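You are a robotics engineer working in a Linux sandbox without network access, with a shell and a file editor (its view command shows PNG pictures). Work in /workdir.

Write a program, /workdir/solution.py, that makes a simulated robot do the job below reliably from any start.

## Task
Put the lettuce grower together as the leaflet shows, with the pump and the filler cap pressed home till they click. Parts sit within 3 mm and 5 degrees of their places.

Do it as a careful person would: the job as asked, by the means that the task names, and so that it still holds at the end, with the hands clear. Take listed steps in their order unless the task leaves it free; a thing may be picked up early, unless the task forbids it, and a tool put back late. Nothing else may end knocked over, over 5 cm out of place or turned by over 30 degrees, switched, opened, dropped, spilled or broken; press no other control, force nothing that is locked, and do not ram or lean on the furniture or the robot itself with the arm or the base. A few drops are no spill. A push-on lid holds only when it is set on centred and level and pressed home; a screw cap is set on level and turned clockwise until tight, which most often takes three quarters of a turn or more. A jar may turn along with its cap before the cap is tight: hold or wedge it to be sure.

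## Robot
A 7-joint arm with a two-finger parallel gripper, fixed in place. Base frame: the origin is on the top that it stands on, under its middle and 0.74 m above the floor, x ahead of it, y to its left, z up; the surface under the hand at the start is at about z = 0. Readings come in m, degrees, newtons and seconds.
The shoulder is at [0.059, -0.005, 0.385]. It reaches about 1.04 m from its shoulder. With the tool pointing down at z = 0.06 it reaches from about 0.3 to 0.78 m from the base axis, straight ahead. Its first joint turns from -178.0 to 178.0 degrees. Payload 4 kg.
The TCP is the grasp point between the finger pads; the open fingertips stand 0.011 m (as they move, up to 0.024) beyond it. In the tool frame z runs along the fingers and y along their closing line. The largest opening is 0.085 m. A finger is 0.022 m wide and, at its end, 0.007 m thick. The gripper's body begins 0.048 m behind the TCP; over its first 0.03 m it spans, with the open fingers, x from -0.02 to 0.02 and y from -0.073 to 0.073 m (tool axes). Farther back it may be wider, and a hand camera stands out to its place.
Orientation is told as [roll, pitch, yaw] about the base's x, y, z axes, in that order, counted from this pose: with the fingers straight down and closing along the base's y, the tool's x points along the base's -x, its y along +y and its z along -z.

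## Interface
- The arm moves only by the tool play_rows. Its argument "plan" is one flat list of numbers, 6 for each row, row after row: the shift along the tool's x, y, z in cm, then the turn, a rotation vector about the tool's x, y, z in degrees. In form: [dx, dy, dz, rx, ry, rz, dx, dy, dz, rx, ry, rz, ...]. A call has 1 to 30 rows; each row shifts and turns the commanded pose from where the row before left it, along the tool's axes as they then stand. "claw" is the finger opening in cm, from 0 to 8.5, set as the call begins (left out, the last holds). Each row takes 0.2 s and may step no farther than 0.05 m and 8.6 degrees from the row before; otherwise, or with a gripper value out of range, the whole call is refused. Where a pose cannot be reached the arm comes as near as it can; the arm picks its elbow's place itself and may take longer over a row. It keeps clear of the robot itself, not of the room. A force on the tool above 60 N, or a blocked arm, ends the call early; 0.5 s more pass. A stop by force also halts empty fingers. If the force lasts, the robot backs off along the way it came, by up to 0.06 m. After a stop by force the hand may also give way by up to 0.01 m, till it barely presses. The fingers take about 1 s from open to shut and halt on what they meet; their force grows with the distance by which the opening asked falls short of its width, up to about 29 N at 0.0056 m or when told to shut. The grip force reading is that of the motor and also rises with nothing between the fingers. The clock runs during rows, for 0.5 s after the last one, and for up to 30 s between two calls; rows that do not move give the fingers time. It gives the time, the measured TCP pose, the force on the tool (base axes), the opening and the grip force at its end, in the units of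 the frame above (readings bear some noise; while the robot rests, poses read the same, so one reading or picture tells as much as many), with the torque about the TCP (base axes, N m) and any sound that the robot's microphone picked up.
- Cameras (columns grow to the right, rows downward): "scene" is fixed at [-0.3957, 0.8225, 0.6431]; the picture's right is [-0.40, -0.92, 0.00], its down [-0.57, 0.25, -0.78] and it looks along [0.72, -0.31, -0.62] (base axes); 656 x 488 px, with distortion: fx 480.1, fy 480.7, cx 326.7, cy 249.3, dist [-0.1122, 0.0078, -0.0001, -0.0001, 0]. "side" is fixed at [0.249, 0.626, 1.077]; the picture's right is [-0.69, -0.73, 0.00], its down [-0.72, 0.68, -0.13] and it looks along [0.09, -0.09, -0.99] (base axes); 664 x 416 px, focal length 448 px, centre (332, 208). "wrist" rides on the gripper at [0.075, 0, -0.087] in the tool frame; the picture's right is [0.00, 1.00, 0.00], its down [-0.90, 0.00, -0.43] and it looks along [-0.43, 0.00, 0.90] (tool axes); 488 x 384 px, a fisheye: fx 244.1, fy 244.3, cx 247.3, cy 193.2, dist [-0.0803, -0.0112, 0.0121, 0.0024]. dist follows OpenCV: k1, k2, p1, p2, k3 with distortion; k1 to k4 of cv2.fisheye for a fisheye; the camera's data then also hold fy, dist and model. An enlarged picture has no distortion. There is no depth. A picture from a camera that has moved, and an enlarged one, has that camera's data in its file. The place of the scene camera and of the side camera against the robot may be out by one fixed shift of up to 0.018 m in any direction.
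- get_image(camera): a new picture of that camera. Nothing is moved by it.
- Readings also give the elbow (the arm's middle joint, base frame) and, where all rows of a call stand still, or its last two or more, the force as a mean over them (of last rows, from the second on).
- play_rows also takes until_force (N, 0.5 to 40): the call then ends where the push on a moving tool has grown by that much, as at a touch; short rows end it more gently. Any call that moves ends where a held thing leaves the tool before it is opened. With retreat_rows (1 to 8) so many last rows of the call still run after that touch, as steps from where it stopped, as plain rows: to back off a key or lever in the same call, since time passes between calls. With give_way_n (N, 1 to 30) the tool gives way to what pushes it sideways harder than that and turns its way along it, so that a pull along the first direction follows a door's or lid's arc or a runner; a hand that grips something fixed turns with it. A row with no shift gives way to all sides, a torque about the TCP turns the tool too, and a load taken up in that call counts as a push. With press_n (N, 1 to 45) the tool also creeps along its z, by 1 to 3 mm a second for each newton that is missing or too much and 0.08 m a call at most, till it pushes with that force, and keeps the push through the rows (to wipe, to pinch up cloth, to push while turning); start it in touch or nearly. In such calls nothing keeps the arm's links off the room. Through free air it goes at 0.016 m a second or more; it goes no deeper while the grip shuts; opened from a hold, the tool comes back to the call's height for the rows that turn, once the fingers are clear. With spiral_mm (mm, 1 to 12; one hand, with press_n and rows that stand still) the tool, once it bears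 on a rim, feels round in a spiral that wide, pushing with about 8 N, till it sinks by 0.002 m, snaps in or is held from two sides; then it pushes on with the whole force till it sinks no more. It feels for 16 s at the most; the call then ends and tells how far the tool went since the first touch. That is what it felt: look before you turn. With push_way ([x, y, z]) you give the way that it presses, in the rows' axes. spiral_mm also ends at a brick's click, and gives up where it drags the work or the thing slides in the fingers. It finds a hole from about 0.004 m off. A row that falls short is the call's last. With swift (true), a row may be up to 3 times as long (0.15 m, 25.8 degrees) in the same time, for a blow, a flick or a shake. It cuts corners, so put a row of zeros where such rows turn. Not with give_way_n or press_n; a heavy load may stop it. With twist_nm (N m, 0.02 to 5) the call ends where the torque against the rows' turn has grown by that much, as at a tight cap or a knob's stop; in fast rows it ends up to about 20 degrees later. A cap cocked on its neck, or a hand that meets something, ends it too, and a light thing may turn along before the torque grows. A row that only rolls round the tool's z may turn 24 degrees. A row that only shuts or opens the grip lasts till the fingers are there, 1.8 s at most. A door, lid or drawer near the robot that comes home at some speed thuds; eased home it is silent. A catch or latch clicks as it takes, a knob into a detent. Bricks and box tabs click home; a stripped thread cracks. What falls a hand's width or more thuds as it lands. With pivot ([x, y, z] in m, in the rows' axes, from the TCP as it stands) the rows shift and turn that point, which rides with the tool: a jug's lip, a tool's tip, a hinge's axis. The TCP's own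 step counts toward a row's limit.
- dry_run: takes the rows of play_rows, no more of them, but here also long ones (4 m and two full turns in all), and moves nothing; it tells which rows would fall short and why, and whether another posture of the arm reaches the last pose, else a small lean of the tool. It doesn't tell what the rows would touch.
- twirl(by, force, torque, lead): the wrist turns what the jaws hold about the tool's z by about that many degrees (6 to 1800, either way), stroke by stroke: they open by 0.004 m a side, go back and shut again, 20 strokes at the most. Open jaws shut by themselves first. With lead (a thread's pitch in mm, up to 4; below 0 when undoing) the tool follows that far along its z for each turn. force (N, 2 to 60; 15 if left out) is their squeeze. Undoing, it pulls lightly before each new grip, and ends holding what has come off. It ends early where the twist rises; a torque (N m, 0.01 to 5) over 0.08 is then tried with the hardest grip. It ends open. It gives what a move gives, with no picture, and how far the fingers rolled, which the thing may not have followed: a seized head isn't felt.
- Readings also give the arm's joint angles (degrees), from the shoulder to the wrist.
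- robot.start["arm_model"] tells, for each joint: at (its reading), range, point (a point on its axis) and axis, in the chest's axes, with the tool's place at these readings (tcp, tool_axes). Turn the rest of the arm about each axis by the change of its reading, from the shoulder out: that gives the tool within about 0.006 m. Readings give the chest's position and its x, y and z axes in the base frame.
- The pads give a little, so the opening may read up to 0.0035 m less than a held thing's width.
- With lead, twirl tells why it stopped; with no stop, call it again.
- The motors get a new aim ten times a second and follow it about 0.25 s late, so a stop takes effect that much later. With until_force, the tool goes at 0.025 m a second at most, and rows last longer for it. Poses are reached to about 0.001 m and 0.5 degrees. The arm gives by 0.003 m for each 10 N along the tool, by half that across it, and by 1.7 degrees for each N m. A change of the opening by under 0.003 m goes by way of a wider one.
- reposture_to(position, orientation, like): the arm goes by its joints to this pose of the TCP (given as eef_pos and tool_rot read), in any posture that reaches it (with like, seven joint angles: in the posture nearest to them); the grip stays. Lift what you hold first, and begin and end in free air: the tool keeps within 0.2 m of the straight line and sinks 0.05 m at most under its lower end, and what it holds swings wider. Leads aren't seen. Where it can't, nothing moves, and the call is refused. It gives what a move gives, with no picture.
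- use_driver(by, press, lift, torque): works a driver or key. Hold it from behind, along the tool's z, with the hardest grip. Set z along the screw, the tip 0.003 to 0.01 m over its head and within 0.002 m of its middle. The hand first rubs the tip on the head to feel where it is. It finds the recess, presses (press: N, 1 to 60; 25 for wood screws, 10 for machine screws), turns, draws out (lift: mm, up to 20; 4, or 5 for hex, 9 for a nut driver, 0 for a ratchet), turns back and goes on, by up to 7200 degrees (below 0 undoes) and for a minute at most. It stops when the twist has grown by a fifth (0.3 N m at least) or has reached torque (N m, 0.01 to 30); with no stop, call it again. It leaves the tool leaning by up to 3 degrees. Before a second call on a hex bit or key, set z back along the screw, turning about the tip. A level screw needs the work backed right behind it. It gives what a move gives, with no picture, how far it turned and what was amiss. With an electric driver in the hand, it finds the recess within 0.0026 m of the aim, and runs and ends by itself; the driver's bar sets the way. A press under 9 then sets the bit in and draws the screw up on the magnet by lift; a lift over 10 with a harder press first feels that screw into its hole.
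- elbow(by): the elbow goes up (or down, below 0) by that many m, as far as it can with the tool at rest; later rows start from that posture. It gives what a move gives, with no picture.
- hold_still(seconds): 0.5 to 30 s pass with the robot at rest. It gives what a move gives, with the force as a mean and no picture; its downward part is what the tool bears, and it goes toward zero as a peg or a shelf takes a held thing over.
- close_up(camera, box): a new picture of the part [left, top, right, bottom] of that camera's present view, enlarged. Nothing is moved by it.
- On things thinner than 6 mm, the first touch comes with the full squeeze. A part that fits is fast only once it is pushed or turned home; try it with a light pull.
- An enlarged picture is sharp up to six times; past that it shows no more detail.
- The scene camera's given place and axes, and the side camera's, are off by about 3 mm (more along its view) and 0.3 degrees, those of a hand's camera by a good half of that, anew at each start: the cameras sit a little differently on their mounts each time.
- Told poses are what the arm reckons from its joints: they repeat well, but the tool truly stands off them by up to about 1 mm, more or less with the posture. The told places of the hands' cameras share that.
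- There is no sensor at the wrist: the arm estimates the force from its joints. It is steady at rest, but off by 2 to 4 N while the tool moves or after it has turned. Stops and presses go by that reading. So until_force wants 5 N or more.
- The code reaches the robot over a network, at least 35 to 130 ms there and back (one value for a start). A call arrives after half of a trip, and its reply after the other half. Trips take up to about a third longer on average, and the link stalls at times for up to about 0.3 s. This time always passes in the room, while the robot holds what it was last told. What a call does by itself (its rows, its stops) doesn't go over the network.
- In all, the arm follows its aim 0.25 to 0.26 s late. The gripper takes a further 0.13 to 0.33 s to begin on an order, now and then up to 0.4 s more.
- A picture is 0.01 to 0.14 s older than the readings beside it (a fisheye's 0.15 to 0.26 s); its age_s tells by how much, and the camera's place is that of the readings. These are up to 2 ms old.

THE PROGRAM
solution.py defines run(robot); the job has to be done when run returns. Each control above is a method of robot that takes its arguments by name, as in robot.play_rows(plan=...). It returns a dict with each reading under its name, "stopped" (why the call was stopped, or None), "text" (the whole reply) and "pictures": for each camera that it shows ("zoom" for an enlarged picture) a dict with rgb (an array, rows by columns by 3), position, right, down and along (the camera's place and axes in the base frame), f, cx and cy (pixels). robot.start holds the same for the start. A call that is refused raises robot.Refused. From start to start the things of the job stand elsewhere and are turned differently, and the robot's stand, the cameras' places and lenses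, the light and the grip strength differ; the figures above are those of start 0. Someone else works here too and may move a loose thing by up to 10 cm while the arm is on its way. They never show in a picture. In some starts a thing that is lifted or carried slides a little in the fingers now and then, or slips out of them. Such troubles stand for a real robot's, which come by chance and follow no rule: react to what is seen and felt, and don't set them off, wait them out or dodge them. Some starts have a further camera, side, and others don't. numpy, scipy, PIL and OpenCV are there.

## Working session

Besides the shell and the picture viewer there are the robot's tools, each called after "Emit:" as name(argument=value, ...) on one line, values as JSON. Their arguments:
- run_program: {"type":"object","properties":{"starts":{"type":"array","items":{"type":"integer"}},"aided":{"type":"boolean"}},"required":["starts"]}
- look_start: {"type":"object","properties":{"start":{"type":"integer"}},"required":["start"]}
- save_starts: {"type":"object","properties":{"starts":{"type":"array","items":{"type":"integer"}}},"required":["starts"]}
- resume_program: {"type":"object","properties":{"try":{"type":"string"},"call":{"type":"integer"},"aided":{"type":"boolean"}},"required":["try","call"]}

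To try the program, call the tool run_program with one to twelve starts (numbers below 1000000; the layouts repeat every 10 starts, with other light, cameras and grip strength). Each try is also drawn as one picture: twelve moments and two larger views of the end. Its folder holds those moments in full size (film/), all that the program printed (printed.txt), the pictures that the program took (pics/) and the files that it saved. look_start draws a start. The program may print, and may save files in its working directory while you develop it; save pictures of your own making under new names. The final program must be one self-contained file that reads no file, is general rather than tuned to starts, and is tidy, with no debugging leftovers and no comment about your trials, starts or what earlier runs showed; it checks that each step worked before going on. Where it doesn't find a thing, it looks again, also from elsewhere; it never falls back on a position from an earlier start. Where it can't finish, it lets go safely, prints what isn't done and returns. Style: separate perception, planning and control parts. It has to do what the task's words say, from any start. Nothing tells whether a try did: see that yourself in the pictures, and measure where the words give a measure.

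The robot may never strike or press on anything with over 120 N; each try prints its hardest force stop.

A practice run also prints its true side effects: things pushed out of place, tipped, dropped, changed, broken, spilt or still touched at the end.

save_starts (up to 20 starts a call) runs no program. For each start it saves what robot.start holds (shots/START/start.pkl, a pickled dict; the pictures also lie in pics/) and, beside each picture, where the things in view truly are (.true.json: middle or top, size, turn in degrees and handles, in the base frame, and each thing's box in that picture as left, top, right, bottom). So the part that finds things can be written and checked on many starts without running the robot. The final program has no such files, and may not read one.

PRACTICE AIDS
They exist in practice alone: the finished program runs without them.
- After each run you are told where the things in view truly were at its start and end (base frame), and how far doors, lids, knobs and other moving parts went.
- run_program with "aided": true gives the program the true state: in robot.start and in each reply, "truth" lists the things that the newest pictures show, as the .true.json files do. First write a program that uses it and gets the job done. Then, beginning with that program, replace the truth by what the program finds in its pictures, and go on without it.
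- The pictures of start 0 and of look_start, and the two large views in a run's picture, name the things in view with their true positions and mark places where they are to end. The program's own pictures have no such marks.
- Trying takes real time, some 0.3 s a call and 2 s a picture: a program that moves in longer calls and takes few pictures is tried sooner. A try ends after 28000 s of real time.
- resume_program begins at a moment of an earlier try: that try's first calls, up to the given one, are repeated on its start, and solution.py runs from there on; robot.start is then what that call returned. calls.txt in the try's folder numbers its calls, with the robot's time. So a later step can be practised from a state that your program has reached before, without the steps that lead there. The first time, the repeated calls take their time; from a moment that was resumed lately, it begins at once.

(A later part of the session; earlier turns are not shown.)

View /workdir/v.png

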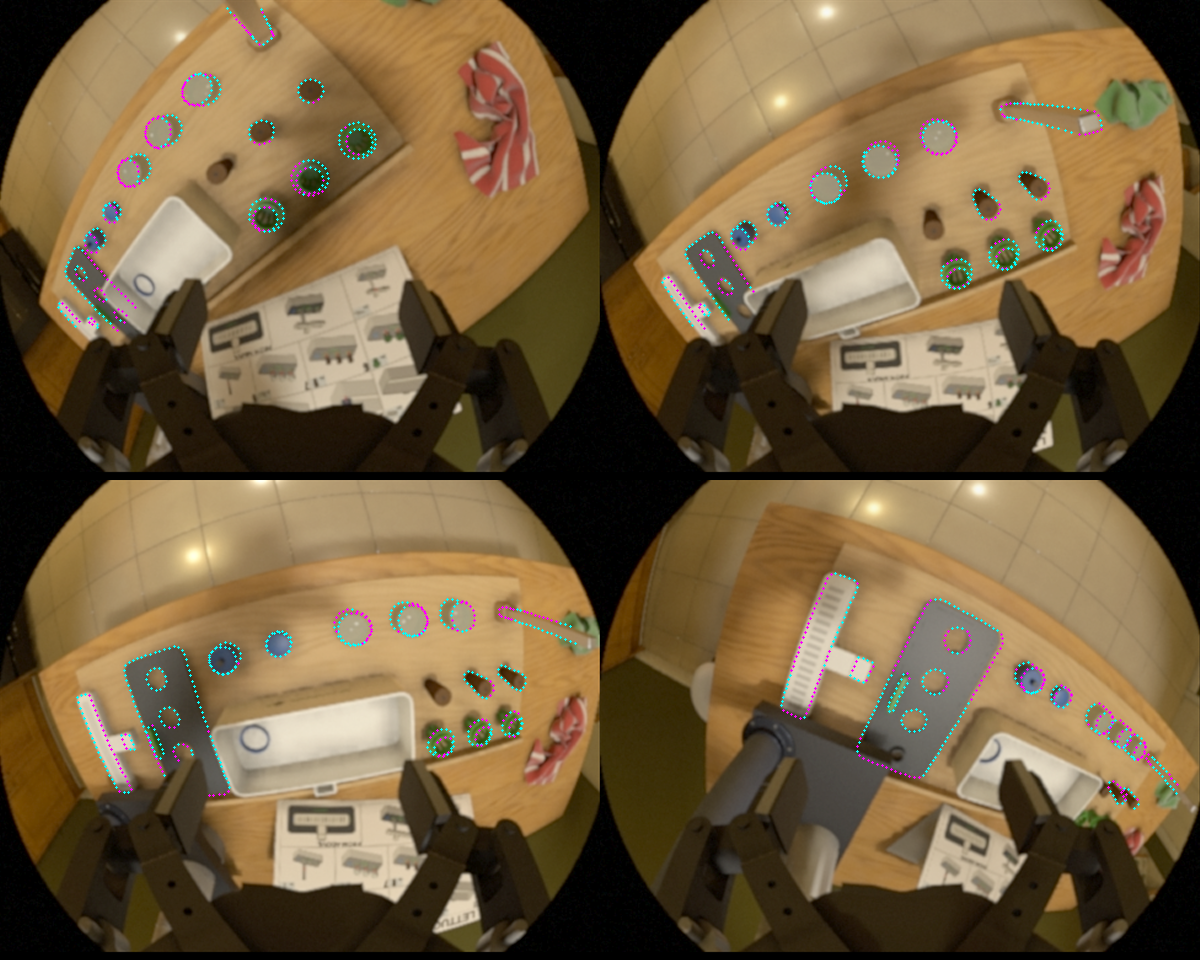

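```bash
cd /workdir; wc -l src/*.py dev/*.py; cat build.sh; cat src/a_kit.py
```

```text
   305 src/a_kit.py
   360 src/b_perception.py
   274 src/c_planning.py
   411 src/d_control.py
    54 dev/base.py
    28 dev/cam.py
    20 dev/col.py
    35 dev/dims.py
    32 dev/e1.py
    38 dev/e2.py
    53 dev/e3.py
    60 dev/e4.py
    68 dev/e5.py
    51 dev/e6.py
    10 dev/ed.py
    34 dev/kin.py
    67 dev/lib.py
    21 dev/m1.py
    15 dev/m2.py
    82 dev/meas.py
     8 dev/mv.py
    21 dev/plan_test.py
    13 dev/reg.py
    52 dev/shim.py
     8 dev/show.py
    15 dev/t1.py
    30 dev/tb.py
  2165 total
#!/bin/sh
cd /workdir
cat src/a_kit.py src/b_perception.py src/c_planning.py src/d_control.py > solution.py
if [ -n "$1" ]; then cat dev/$1.py >> solution.py; fi
python3 -m py_compile solution.py
"""Assembles the lettuce grower in the order of its leaflet.

The file has four parts: geometry and the kit's shapes, perception (wrist
camera), planning (grips, postures, paths) and control (moves and the job).
Lengths are in mm, angles in degrees and poses in the base frame unless noted.
"""
import itertools
from dataclasses import dataclass, field

import cv2
import numpy as np
from scipy.spatial.transform import Rotation


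# =============================================================================
# Geometry
# =============================================================================

UP = np.array([0.0, 0.0, 1.0])
FINGERS_DOWN = np.diag([-1.0, 1.0, -1.0])


def rotation(vector):
    return Rotation.from_rotvec(vector, degrees=True).as_matrix()


def rotation_vector(matrix):
    return Rotation.from_matrix(matrix).as_rotvec(degrees=True)


def unit(vectors):
    return vectors / (np.linalg.norm(vectors, axis=-1, keepdims=True) + 1e-12)


def wrap(angle, period=360.0):
    return (angle + period / 2) % period - period / 2


def ramp(values, low, high):
    return np.clip((values - low) / (high - low), 0.0, 1.0)


class Pose:
    """A rigid placement: axes R (as columns) and origin p."""

    def __init__(self, R=np.eye(3), p=(0, 0, 0)):
        self.R = np.array(R, float)
        self.p = np.array(p, float)

    @staticmethod
    def level(x, y, z, yaw=0.0):
        return Pose(rotation(yaw * UP), (x, y, z))

    def __matmul__(self, other):
        return Pose(self.R @ other.R, self.apply(other.p))

    def apply(self, points):
        return np.asarray(points, float) @ self.R.T + self.p

    def inverse(self):
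        return Pose(self.R.T, -self.p @ self.R)

    def moved(self, shift):
        return Pose(self.R, self.p + shift)

    def at_height(self, z):
        return Pose(self.R, (self.p[0], self.p[1], z))

    def nudged(self, frame, twist):
        """This pose, shifted by twist[:3] and turned by twist[3:] in the given frame."""
        return frame @ Pose(rotation(twist[3:]), twist[:3]) @ frame.inverse() @ self

    def apart(self, other):
        """The distance and the angle to another pose."""
        return (np.linalg.norm(self.p - other.p),
                np.linalg.norm(rotation_vector(self.R.T @ other.R)))

    @property
    def yaw(self):
        return np.degrees(np.arctan2(-self.R[0, 1], self.R[1, 1]))

    @property
    def tilt(self):
        return np.degrees(np.arccos(np.clip(self.R[2, 2], -1, 1)))


def hand_axes(yaw, lean=0.0):
    """Tool axes; a positive lean tips the fingers away from the camera's side."""
    return rotation(yaw * UP) @ rotation([0, -lean, 0]) @ FINGERS_DOWN


class Boxes:
    """A set of oriented boxes, for clearance and line-of-sight tests."""

    def __init__(self, R, centre, half):
        self.R, self.centre, self.half = R, centre, half

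    @staticmethod
    def of(extents):
        """Boxes from rows of (x0, x1, y0, y1, z0, z1)."""
        ends = np.array(extents, float).reshape(-1, 3, 2)
        return Boxes(np.tile(np.eye(3), (len(ends), 1, 1)), ends.mean(2),
                     np.abs(ends[..., 1] - ends[..., 0]) / 2)

    def at(self, pose):
        return Boxes(pose.R @ self.R, pose.apply(self.centre), self.half)

    def __add__(self, other):
        return Boxes(np.concatenate([self.R, other.R]),
                     np.concatenate([self.centre, other.centre]),
                     np.concatenate([self.half, other.half]))

    def lowest(self):
        return (self.centre[:, 2] - (np.abs(self.R[:, 2]) * self.half).sum(1)).min()

    def gap(self, other, enough=60.0):
        """The least separation from the other boxes (negative where they overlap)."""
        offset = other.centre[None] - self.centre[:, None]
        bulk = np.linalg.norm(self.half, axis=1)[:, None] + np.linalg.norm(other.half, axis=1)
        i, j = np.nonzero(np.linalg.norm(offset, axis=2) < bulk + enough)
        if not len(i):
            return enough
        a, b = self.R[i].transpose(0, 2, 1), other.R[j].transpose(0, 2, 1)
        crossed = np.cross(a[:, :, None], b[:, None]).reshape(-1, 9, 3)
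        crossed = unit(crossed) * (np.linalg.norm(crossed, axis=2, keepdims=True) > 1e-3)
        axes = np.concatenate([a, b, crossed], axis=1)
        gaps = (np.abs(axes @ offset[i, j][..., None])
                - np.abs(axes @ self.R[i]) @ self.half[i][..., None]
                - np.abs(axes @ other.R[j]) @ other.half[j][..., None])[..., 0]
        gaps[~axes.any(2)] = -np.inf
        return min(enough, gaps.max(1).min())

    def hide(self, eye, points):
        """Which of the points have a box between them and the eye."""
        hidden = np.zeros(len(points), bool)
        rays = points - eye
        for R, centre, half in zip(self.R, self.centre, self.half):
            origin, way = (eye - centre) @ R, rays @ R + 1e-9
            a, b = (-half - origin) / way, (half - origin) / way
            enter, leave = np.minimum(a, b).max(1), np.maximum(a, b).min(1)
            hidden |= (enter < leave) & (enter < 1) & (leave > 0)
        return hidden


NO_BOXES = Boxes.of([])


# =============================================================================
# The robot's hand and stand, and the kit
# =============================================================================

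MAX_OPENING = 85.0
CAMERA_IN_HAND = np.array([75.0, 0.0, -87.0])
MAST_AXIS, MAST_RADIUS = np.array([-55.0, 175.0]), 32.0
STAND = Boxes.of([(-92, 122, -122, 222, 60, 102), (-88, -22, 142, 208, 60, 1200),
                  (-10, 130, -70, 70, 0, 450)])
BOARD_TOP = 12.0


def fingertip(width):
    """How far the fingertips stand beyond the TCP at this opening."""
    return 24.0 - 57.2 + np.sqrt(57.2 ** 2 - (width / 2 - 4.6) ** 2)


def finger_boxes(width):
    """The fingers and the palm, in the tool frame."""
    half, tip = width / 2, fingertip(width)
    boxes = [(-37, 37, -38, 38, -100, -65)]
    for side in (-1, 1):
        boxes += [(-11, 11, side * half, side * (half + 7.5), tip - 38, tip),
                  (-14, 14, side * (half + 1), side * (half + 16), tip - 48, tip - 20),
                  (-20, 20, side * (half + 1), side * min(half + 36, 73), tip - 72, tip - 48),
                  (-20, 20, side * half / 2, side * (half / 2 + 55), -95, tip - 60)]
    return Boxes.of(boxes)


def hand_boxes(width):
    """The whole hand with its wrist and camera, in the tool frame."""
    return finger_boxes(width) + Boxes.of([(-43, 43, -45, 45, -320, -95),
                                           (35, 98, -45, 45, -160, -85)])


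def circle(radius, z, x=0.0):
    angle = np.linspace(0, 2 * np.pi, 48, endpoint=False)
    return np.stack([x + radius * np.cos(angle), radius * np.sin(angle), np.full(48, z)], 1)


def oblong(half_x, half_y, radius, z, x=0.0, y=0.0):
    corners = []
    for quarter, (sx, sy) in enumerate([(1, 1), (-1, 1), (-1, -1), (1, -1)]):
        angle = (quarter + np.linspace(0, 1, 7)) * np.pi / 2
        corners.append(np.stack([x + sx * (half_x - radius) + radius * np.cos(angle),
                                 y + sy * (half_y - radius) + radius * np.sin(angle),
                                 np.full(7, z)], 1))
    return np.vstack(corners)


# Cues weigh the logarithms of red, green and blue; each is higher inside an outline than outside.
BLUER, GREENER, PALER = (-1, 0, 1), (-1, 1.6, -0.6), (0, 0, 1)
DARKER, DULLER, BROWNER = (-0.33, -0.33, -0.33), (-1, 0, 0), (0.5, -1, -0.5)
ANY_EDGE = None


class Outline:
    """A convex feature whose silhouette shows as an edge of the given cue."""

    def __init__(self, cue, *curves):
        self.cue = cue
        self.points = np.vstack(curves)
        self.breadth = np.ptp(self.points, axis=0)[:2].min()


@dataclass(eq=False)
class Kind:
    """A kind of part, described in its own frame: origin at its foot, z up."""
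    name: str
    colour: str
    size: tuple                 # half length, half width and height of its main body
    outlines: list
    solid: Boxes
    swatch: np.ndarray          # points on it that have its colour
    period: float = 0.0         # the turn after which it looks the same; 0 if it is round
    width: float = 0.0          # its width between the fingers
    pinch: tuple = (0, 0, 0)    # where the fingertips end
    grip_yaws: tuple = ()       # yaws of the hand against the part, if it is not round
    leans: tuple = (0, 10, -10, 18, -18, 25, -25)
    entry: float = 0.0          # how far its foot goes past the mouth of its place
    clicks: bool = False


HOLES = (42.0, -28.0, -98.0)
SOCKET_Y = 75.0

TANK = Kind(
    "tank", "white", (140, 62, 78), period=360,
    outlines=[Outline(PALER, oblong(140, 62, 18, 78)),
              Outline(DARKER, oblong(137, 59, 15, 78)),
              Outline(PALER, oblong(17, 13, 4, 71, y=SOCKET_Y)),
              Outline(BLUER, circle(24.5, 17, x=98), circle(24.5, 4, x=98))],
    solid=Boxes.of([(-140, 140, 58, 62, 0, 76), (-140, 140, -62, -58, 0, 76),
                    (136, 140, -62, 62, 0, 76), (-140, -136, -62, 62, 0, 76),
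                    (-17, 17, 62, 88, 0, 70)]),
    swatch=oblong(90, 35, 10, 40))
DECK = Kind(
    "deck", "grey", (140, 62, 12), period=360,
    outlines=[Outline(DULLER, oblong(140, 62, 18, 11.7), oblong(140, 62, 18, 8)),
              Outline(GREENER, oblong(27.5, 2.5, 1, 30.5, 7.3, -43),
                      oblong(29, 3.8, 2, 29, 7.3, -43), oblong(29, 3.8, 2, 12, 7.3, -43))]
    + [Outline(ANY_EDGE, circle(19, 12, x=x)) for x in HOLES],
    solid=Boxes.of([(-140, 140, -62, 62, 0, 10), (-22, 36, -47, -39, 10, 30),
                    (92, 118, -13, 13, 10, 24)]),
    swatch=oblong(125, 28, 10, 12),
    width=8, pinch=(7, -43, 13.5), grip_yaws=(180, 0), leans=(0, 10, -10), entry=8)
HOOD = Kind(
    "hood", "white", (112, 22, 25), period=360,
    outlines=[Outline(PALER, oblong(112, 22.2, 9, 25)),
              Outline(ANY_EDGE, oblong(16, 12, 3, 24.5, y=SOCKET_Y))]
    + [Outline(DARKER, oblong(1.4, 11.6, 1.3, 25.2, x=12.5 * (i + 0.5))) for i in range(-8, 8)],
    solid=Boxes.of([(-115, 115, -25, 25, 0, 24), (-17, 17, 25, 88, 0, 24)]),
    swatch=np.vstack([oblong(105, 17, 4, 25), oblong(10, 24, 8, 24, y=56)]),
    width=34, pinch=(0, 38, 3), grip_yaws=(90, -90), leans=(0, 10, -10), entry=21)
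POST = Kind(
    "post", "metal", (12, 8, 220), period=180,
    outlines=[Outline(ANY_EDGE, oblong(12, 8, 1, 2), oblong(12, 8, 1, 218),
                      oblong(10.5, 6.5, 1, 0), oblong(10.5, 6.5, 1, 220))],
    solid=Boxes.of([(-12, 12, -8, 8, 0, 220)]), swatch=circle(4, 220),
    width=16, pinch=(0, 0, 168), grip_yaws=(0, 180), leans=(25, 32, 39, 45), entry=51)
PUMP = Kind(
    "pump", "blue", (20, 20, 36),
    outlines=[Outline(BLUER, circle(20, 31.5), circle(16, 36)),
              Outline(DULLER, circle(20, 2.3), circle(20, 31.5), circle(16, 36))],
    solid=Boxes.of([(-20, 20, -20, 20, 0, 36), (-5, 5, -5, 5, 36, 48)]), swatch=circle(13, 36),
    width=40, pinch=(0, 0, 20), leans=(0, 10), entry=9, clicks=True)
CAP = Kind(
    "filler cap", "blue", (17.4, 17.4, 16),
    outlines=[Outline(BLUER, circle(17.4, 14.3), circle(17.1, 15.8)),
              Outline(DULLER, circle(17.4, 1), circle(17.4, 14.3), circle(17.1, 15.8))],
    solid=Boxes.of([(-17, 17, -17, 17, 0, 16)]), swatch=circle(11, 16),
    width=35, pinch=(0, 0, 3.5), leans=(0, 10, 18), entry=12, clicks=True)
BASKET = Kind(
    "basket", "green", (24, 24, 55),
    outlines=[Outline(DARKER, circle(16.9, 55.4)),
              Outline(GREENER, circle(24, 40.3), circle(24, 43.5), circle(19.4, 55.4))],
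    solid=Boxes.of([(-17, 17, -17, 17, 0, 39), (-24, 24, -24, 24, 39, 42),
                    (-20, 20, -20, 20, 42, 54)]),
    swatch=circle(18, 52),
    width=40, pinch=(0, 0, 44.5), entry=38)
POD = Kind(
    "pod", "brown", (14.8, 14.8, 62),
    outlines=[Outline(BROWNER, circle(9.8, 0), circle(14.9, 49.4), circle(14.9, 61.7))],
    solid=Boxes.of([(-15, 15, -15, 15, 0, 62)]), swatch=circle(9, 45),
    width=30, pinch=(0, 0, 52.5), entry=51)
DOME = Kind(
    "dome", "milky", (23.6, 23.6, 37.2),
    outlines=[Outline(PALER, circle(22, 37.1)),
              Outline(ANY_EDGE, circle(23.6, 0), circle(23.8, 31.5), circle(22, 37.1))],
    solid=Boxes.of([(-24, 24, -24, 24, 0, 37)]), swatch=circle(15, 37),
    width=48, pinch=(0, 0, 15.5), entry=12)

KIT = {TANK: 1, PUMP: 1, DECK: 1, CAP: 1, BASKET: 3, POD: 3, DOME: 3, POST: 1, HOOD: 1}

# The board's rail and, behind it, the room that the leaflet on its easel may take (tank frame).
BEHIND_TANK = Boxes.of([(-450, 450, 102, 120, -12, 28), (-400, 400, 140, 450, -12, 50),
                        (-400, 400, 185, 450, -12, 140), (-400, 400, 225, 450, -12, 262)])
```

```bash
cd /workdir; cat src/b_perception.py
```

```text
# =============================================================================
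# Perception
# =============================================================================

class View:
    """One picture of the wrist camera, with the state of the hand when it was taken."""

    def __init__(self, picture, tool, width, mount):
        self.picture, self.tool, self.mount = picture, tool, mount
        axes = np.stack([picture["right"], picture["down"], picture["along"]], 1)
        self.told = Pose(axes, 1000 * np.asarray(picture["position"]))
        self.focal = picture["f"]
        self.fisheye = picture.get("model") == "fisheye"
        self.rgb = cv2.GaussianBlur(np.asarray(picture["rgb"], np.float32), (0, 0), 0.8)
        self.log = np.log(self.rgb + 25)
        self.blockers = finger_boxes(width).at(tool)
        self.colours = {}

    @property
    def mount_frame(self):
        return Pose(self.tool.R, self.told.p)

    @property
    def camera(self):
        return self.told.nudged(self.mount_frame, self.mount)

    def project(self, points):
        x, y, z = np.moveaxis(self.camera.inverse().apply(points), -1, 0)
        if self.fisheye:
            radius = np.hypot(x, y) + 1e-9
            angle = np.minimum(np.arctan2(radius, z), 1.4)
            scale = angle * np.polyval([*self.picture["dist"][3::-1], 1], angle ** 2) / radius
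        else:
            scale = 1 / np.maximum(z, 1.0)
        return np.stack([self.picture["cx"] - 0.5 + self.focal * x * scale,
                         self.picture["cy"] - 0.5
                         + self.picture.get("fy", self.focal) * y * scale], -1)

    def frames(self, points):
        """Which of the points fall within the picture."""
        pixels = self.project(points)
        size = np.array(self.rgb.shape[1::-1])
        inside = ((pixels > 3) & (pixels < size - 4)).all(-1)
        if self.fisheye:
            inside &= np.linalg.norm(pixels - size / 2, axis=-1) < 0.48 * size.max()
        return inside

    def sees(self, points, others=NO_BOXES):
        seen = self.frames(points)
        seen[seen] = ~(self.blockers + others).hide(self.camera.p, points[seen])
        return seen

    def match(self, colour, points):
        """How well the picture matches a colour at a two-dimensional array of points."""
        if colour not in self.colours:
            self.colours[colour] = colour_map(self, colour)
        return self.sample(self.colours[colour], points)

    def sample(self, image, points):
        """The image's values at a two-dimensional array of points in space."""
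        return read_pixels(image, self.project(points))


def read_pixels(image, pixels):
    pixels = pixels.astype(np.float32)
    return cv2.remap(image, pixels[..., 0], pixels[..., 1], cv2.INTER_LINEAR,
                     borderMode=cv2.BORDER_REPLICATE)


@dataclass(eq=False)
class Sighting:
    """A fitted pose and how well the pictures bear it out."""
    pose: Pose
    support: float = 0.0        # share of the visible outline that lies on an edge
    firmness: float = 0.0       # the same share, for the motion that the edges show least
    seen: float = 0.0           # share of the outline that is in view
    mount: np.ndarray = field(default_factory=lambda: np.zeros(6))

    def good(self, support=0.6):
        return self.support >= support and self.firmness >= support / 2 and self.seen >= 0.15


def silhouette(outline, pose, view, others):
    """Visible points on an outline's silhouette, their outward normals and their share."""
    eye = view.camera.p
    points = pose.apply(outline.points)
    if outline.breadth * view.focal < 3 * np.linalg.norm(points[0] - eye):
        return points[:0], points[:0], 0
    sight = unit(points - eye)
    axis = unit(sight.mean(0))
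    across = unit(np.cross(axis, view.told.R[:, 0]))
    flat = sight @ np.stack([across, np.cross(axis, across)], 1)
    flat /= np.maximum(sight @ axis, 0.05)[:, None]
    hull = cv2.convexHull(flat.astype(np.float32), returnPoints=False)[:, 0]
    loop = np.append(hull, hull[0])
    chords = np.linalg.norm(np.diff(sight[loop], axis=0), axis=1)
    arc = np.append(0, np.cumsum(chords + 1e-9))
    count = int(np.clip(arc[-1] * view.focal / 4, 8, 160))
    stations = (np.arange(count) + 0.5) * arc[-1] / count
    side = np.searchsorted(arc, stations) - 1
    start, end = points[loop[side]], points[loop[side + 1]]
    spots = start + (end - start) * ((stations - arc[side]) / np.diff(arc)[side])[:, None]
    normals = unit(np.cross(end - start, spots - eye))
    normals *= -np.sign(normals @ axis)[:, None]
    margin = 2.5 * np.linalg.norm(spots - eye, axis=1, keepdims=True) / min(view.focal, 300)
    seen = view.sees(spots + margin * normals, others) & view.sees(spots - margin * normals, others)
    return spots[seen], normals[seen], count


def edge_strength(change, cue):
    """How strongly a change of colour, taken from outside to inside, answers a cue."""
    if cue is not ANY_EDGE:
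        return change @ np.array(cue, np.float32)
    shade = change.mean(-1, keepdims=True)
    return np.sqrt(shade[..., 0] ** 2 + 3 * ((change - shade) ** 2).sum(-1))


def find_edges(view, spots, normals, cue, reach):
    """Looks along the normals for edges.

    Gives their offsets in pixels (nan where there is none) and the rate at which
    each spot's image moves along its normal as the spot moves in space.
    """
    pixels = view.project(spots)
    rates = np.stack([view.project(spots + 0.1 * step) - pixels for step in np.eye(3)], 2) * 10
    along = unit((rates @ np.cross(normals, spots - view.camera.p)[..., None])[..., 0])
    outward = np.stack([along[:, 1], -along[:, 0]], 1)
    gradient = (outward[:, None] @ rates)[:, 0]
    sign = np.sign((gradient * normals).sum(1))[:, None]
    outward, gradient = outward * sign, gradient * sign
    span = max(2.5, reach * np.median(np.linalg.norm(gradient, axis=1)))
    steps = np.arange(-np.ceil(span) - 1.5, np.ceil(span) + 1.6, 0.5)
    lines = pixels[:, None] + steps[:, None] * outward[:, None]
    profile = sum(read_pixels(view.rgb, lines + shift * along[:, None])
                  for shift in (-1.5, 0, 1.5)) / 3
    profile /= profile.mean(1, keepdims=True) + 25
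    strength = edge_strength(profile[:, :-4] - profile[:, 4:], cue)
    steps = steps[2:-2]
    before, peak, after = strength[:, :-2], strength[:, 1:-1], strength[:, 2:]
    merit = np.where((peak >= before) & (peak > after) & (peak > 0.045), peak, 0)
    merit = merit * np.exp(-0.5 * (steps[1:-1] / span) ** 2)
    best = (np.arange(len(spots)), merit.argmax(1))
    curve = np.minimum((before - 2 * peak + after)[best], -1e-6)
    offsets = steps[1:-1][best[1]] + 0.25 * (before - after)[best] / curve
    return np.where(merit[best] > 0, offsets, np.nan), gradient


def twist_rates(gradient, spots, frame):
    """The image motion of the spots for each of a frame's three shifts and three turns."""
    return np.hstack([gradient @ frame.R,
                      np.radians(np.cross(spots - frame.p, gradient) @ frame.R)])


ON_A_LEVEL = (10, 10, 0, 0, 0, 10)
MOUNT_PLAY = (2.5, 2.5, 2.5, 0.01, 0.01, 0.1)


def fit(outlines, pose, views, play=ON_A_LEVEL, frame=None, others=NO_BOXES,
        reaches=(4, 2.5, 1.5, 1.5), mount_play=(0,) * 6):
    """Moves a pose till its outlines lie on the pictures' edges.

    play tells how far it is expected to shift and turn in the frame, and
    mount_play how far the camera may sit off its told place on the hand.
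    """
    frame = frame or pose
    spread = np.array([*play, *mount_play], float)
    free = spread > 0
    stiffness = np.diag(1 / spread[free] ** 2)
    change, fitted = np.zeros(12), pose
    for reach in reaches:
        offsets, rates, slack, total = [], [], [], 0
        for view, outline in itertools.product(views, outlines):
            spots, normals, count = silhouette(outline, fitted, view, others)
            total += count
            if len(spots) < 3:
                continue
            offset, gradient = find_edges(view, spots, normals, outline.cue, reach)
            rate = np.hstack([twist_rates(gradient, spots, frame),
                              -twist_rates(gradient, spots, view.mount_frame)])
            offsets.append(offset - rate[:, 6:] @ change[6:])
            rates.append(rate[:, free])
            slack.append(np.maximum(1.0, 0.55 * np.linalg.norm(gradient, axis=1)))
        if not offsets:
            return Sighting(pose)
        offsets, rates, slack = np.concatenate(offsets), np.vstack(rates), np.concatenate(slack)
        found, offsets = np.isfinite(offsets), np.nan_to_num(offsets)
        step = np.zeros(free.sum())
        for _ in range(5):
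            miss = (offsets - rates @ step) / slack
            weight = found / (1 + (miss / (0.6 * reach)) ** 2) ** 2 / slack ** 2
            step = np.linalg.solve(rates.T @ (rates * weight[:, None]) + stiffness,
                                   rates.T @ (weight * offsets) - stiffness @ change[free])
        change[free] += step
        fitted = pose.nudged(frame, change[:6])
    on_edge = found & (np.abs(offsets - rates @ step) < slack)
    rates = rates / slack[:, None]
    shown = rates[on_edge].T @ rates[on_edge]
    firmness = np.linalg.eigvals(np.linalg.solve(rates.T @ rates + stiffness, shown + stiffness))
    return Sighting(fitted, on_edge.mean(), firmness.real.min(), len(offsets) / total, change[6:])


def twist_grid(*axes):
    """Every combination of six ranges, each given as (limit, step) or as 0."""
    ranges = [np.arange(-(a[0] // a[1]), a[0] // a[1] + 1) * a[1] if a else [0.0] for a in axes]
    return np.array(list(itertools.product(*ranges)), float)


def sweep(outlines, pose, views, twists, frame=None, others=NO_BOXES, depth=2.0):
    """The contrast across the outlines, from 0 to 1, for each trial twist of a pose."""
    frame = frame or pose
    turns = frame.R @ rotation(twists[:, 3:])
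    origins = frame.apply(twists[:, :3])[:, None]
    score, count = np.zeros(len(twists)), 1
    for view, outline in itertools.product(views, outlines):
        spots, normals, _ = silhouette(outline, pose, view, others)
        if len(spots) < 3:
            continue
        spots, normals = spots[::2], normals[::2]
        inner, outer = (
            view.sample(view.log, frame.inverse().apply(spots + way * normals)
                        @ turns.transpose(0, 2, 1) + origins) for way in (-depth, depth))
        score += np.tanh(edge_strength(inner - outer, outline.cue) / 0.25).sum(1)
        count += len(spots)
    return score / count


def free_turn(kind, value):
    return value if kind.period else 0


def locate(kind, pose, views, span=10, turn=8, others=NO_BOXES):
    """Finds a standing part within a few mm and degrees of a pose."""
    twists = twist_grid((span, 2), (span, 2), 0, 0, 0, free_turn(kind, (turn, 1.5)))
    best = twists[sweep(kind.outlines[:5], pose, views, twists, others=others).argmax()]
    return fit(kind.outlines, pose.nudged(pose, best), views, others=others,
               play=(10, 10, 0, 0, 0, free_turn(kind, 10)))


def locate_in_hand(kind, pose, views, wide):
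    """Finds a held part, which may have slid or turned between the pads."""
    pads = views[0].tool @ Pose(p=(0, 0, fingertip(kind.width) - 8))
    if wide:
        far = 30 if kind.period else 12
        twists = twist_grid((far, 2), 0, (far, 2), 0, (10, 2.5), 0)
        score = sweep(kind.outlines[:5], pose, views, twists, pads, depth=1.5)
        pose = pose.nudged(pads, twists[(score - 0.003 * np.linalg.norm(twists, axis=1)).argmax()])
    return fit(kind.outlines, pose, views, play=(3, 1, 3, 0.5, 3, 0.5), frame=pads)


def colour_map(view, colour):
    """How well each pixel matches the colour of a kind of part, from 0 to 1."""
    red, green, blue = np.moveaxis(np.log(view.rgb + 4), -1, 0)
    u, v, light = green - red, blue - red, (red + green) / 2
    wood = (np.abs(u + 0.27) < 0.15) & (v < -0.5) & (light > 3.5)
    light = light - (np.median(light[wood]) if wood.any() else 4.8)
    plain = ramp(v, -0.58, -0.42) * ramp(u, 0.18, 0.08) * ramp(v, 0.2, 0.08)
    if colour == "blue":
        return ramp(v, -0.05, 0.2) * ramp(u - v, 0.1, -0.05)
    if colour == "green":
        return ramp(u, 0.0, 0.2) * ramp(u - v, 0.3, 0.6)
    if colour == "brown":
        return ramp(light, -0.3, -0.7) * ramp(u, -0.12, -0.25)
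    if colour == "grey":
        return plain * ramp(light, 0.3, -0.1)
    return plain * ramp(light, -0.9, -0.4)


class Map:
    """A grid of cells on a level plane."""

    def __init__(self, centre, half_span, z, cell):
        self.cell = cell
        ticks = np.arange(-half_span, half_span + cell / 2, cell)
        x, y = np.meshgrid(centre[0] + ticks, centre[1] + ticks)
        self.points = np.stack([x, y, np.full_like(x, z)], -1)

    def seen_in(self, view):
        return view.sees(self.points.reshape(-1, 3)).reshape(self.points.shape[:2])

    def peaks(self, score, spacing, count, least):
        size = 2 * int(spacing / self.cell) + 1
        tops = (score >= cv2.dilate(score, np.ones((size, size), np.uint8))) & (score > least)
        cells = np.argwhere(tops)
        return [tuple(cell) for cell in cells[np.argsort(-score[tops])[:count]]]


def footprint_kernel(kind, cell, yaw):
    """A pattern that answers to a part's colour within its footprint but not around it."""
    half_x, half_y = kind.size[:2]
    reach = int((np.hypot(half_x, half_y) + 25) / cell)
    x, y = np.meshgrid(*[np.arange(-reach, reach + 1) * cell] * 2)
    if kind.period:
        c, s = np.cos(np.radians(yaw)), np.sin(np.radians(yaw))
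        outside = np.maximum(np.abs(c * x + s * y) - half_x, np.abs(c * y - s * x) - half_y)
    else:
        outside = np.hypot(x, y) - half_x
    body, border = outside < 0, (outside > 5) & (outside < 20)
    return (body / body.sum() - border / border.sum()).astype(np.float32)


def coloured_candidates(kind, views, centre, half_span, foot):
    """Rough poses at which a patch has the part's colour and footprint."""
    top_only = kind.period or kind is DOME
    plane = Map(centre, half_span, foot + kind.size[2] * (1 if top_only else 0.6), cell=4)
    seen = [plane.seen_in(view) for view in views]
    match = sum(view.match(kind.colour, plane.points) * mask
                for view, mask in zip(views, seen)) / np.maximum(sum(seen), 1)
    yaws = np.arange(0, 180, 6) if kind.period else [0]
    scores = np.stack([cv2.filter2D(match.astype(np.float32), -1, footprint_kernel(kind, 4, yaw))
                       for yaw in yaws])
    cells = plane.peaks(scores.max(0), kind.size[1], KIT[kind] + 4, least=0.15)
    return [Pose.level(*plane.points[cell][:2], foot, yaws[scores[:, cell[0], cell[1]].argmax()] + flip)
            for cell in cells for flip in ((0, 180) if kind.period else (0,))]


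def upright_bar_candidates(kind, views, centre, half_span, foot):
    """Rough poses at which every picture shows two upright edges a post's width apart."""
    plane = Map(centre, half_span, foot, cell=3)
    heights = np.linspace(0.25, 0.95, 8) * kind.size[2]
    total, count = 0, 0
    for view in views:
        sideways = unit(np.cross(plane.points - view.camera.p, UP))
        sides = []
        for offset in (-10.5, 10.5):
            line = plane.points + offset * sideways
            sides.append([np.tanh(edge_strength(
                view.sample(view.log, line + z * UP - 3 * sideways)
                - view.sample(view.log, line + z * UP + 3 * sideways), ANY_EDGE) / 0.15)
                for z in heights])
        for z, left, right in zip(heights, *sides):
            seen = Map(centre, half_span, foot + z, cell=3).seen_in(view)
            total, count = total + np.minimum(left, right) * seen, count + seen
    score = (total / (count + 4)).astype(np.float32)
    return [Pose.level(*plane.points[cell][:2], foot, yaw)
            for cell in plane.peaks(score, 20, 8, least=0.25) for yaw in (0, 45, 90, 135)]


def colour_share(kind, pose, views):
    """How much of the part's inside has its colour."""
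    if kind.colour == "metal":
        return 1.0
    inside = pose.apply(kind.swatch)
    shares = [view.match(kind.colour, inside[None])[0][view.sees(inside)]
              for view in views]
    shares = np.concatenate(shares)
    return shares.mean() if len(shares) else 0.0


def search(kind, views, centre, half_span, foot=BOARD_TOP, others=NO_BOXES):
    """Every sighting of a standing part of this kind in a square of the table, best first."""
    candidates = upright_bar_candidates if kind.colour == "metal" else coloured_candidates
    sightings = [locate(kind, pose, views, turn=22 if kind is POST else 6, others=others)
                 for pose in candidates(kind, views, centre, half_span, foot)]
    kept = []
    for sighting in sorted(sightings, key=lambda s: -s.support * colour_share(kind, s.pose, views)):
        if all(sighting.pose.apart(k.pose)[0] > 1.5 * kind.size[1] for k in kept):
            kept.append(sighting)
    return kept
```

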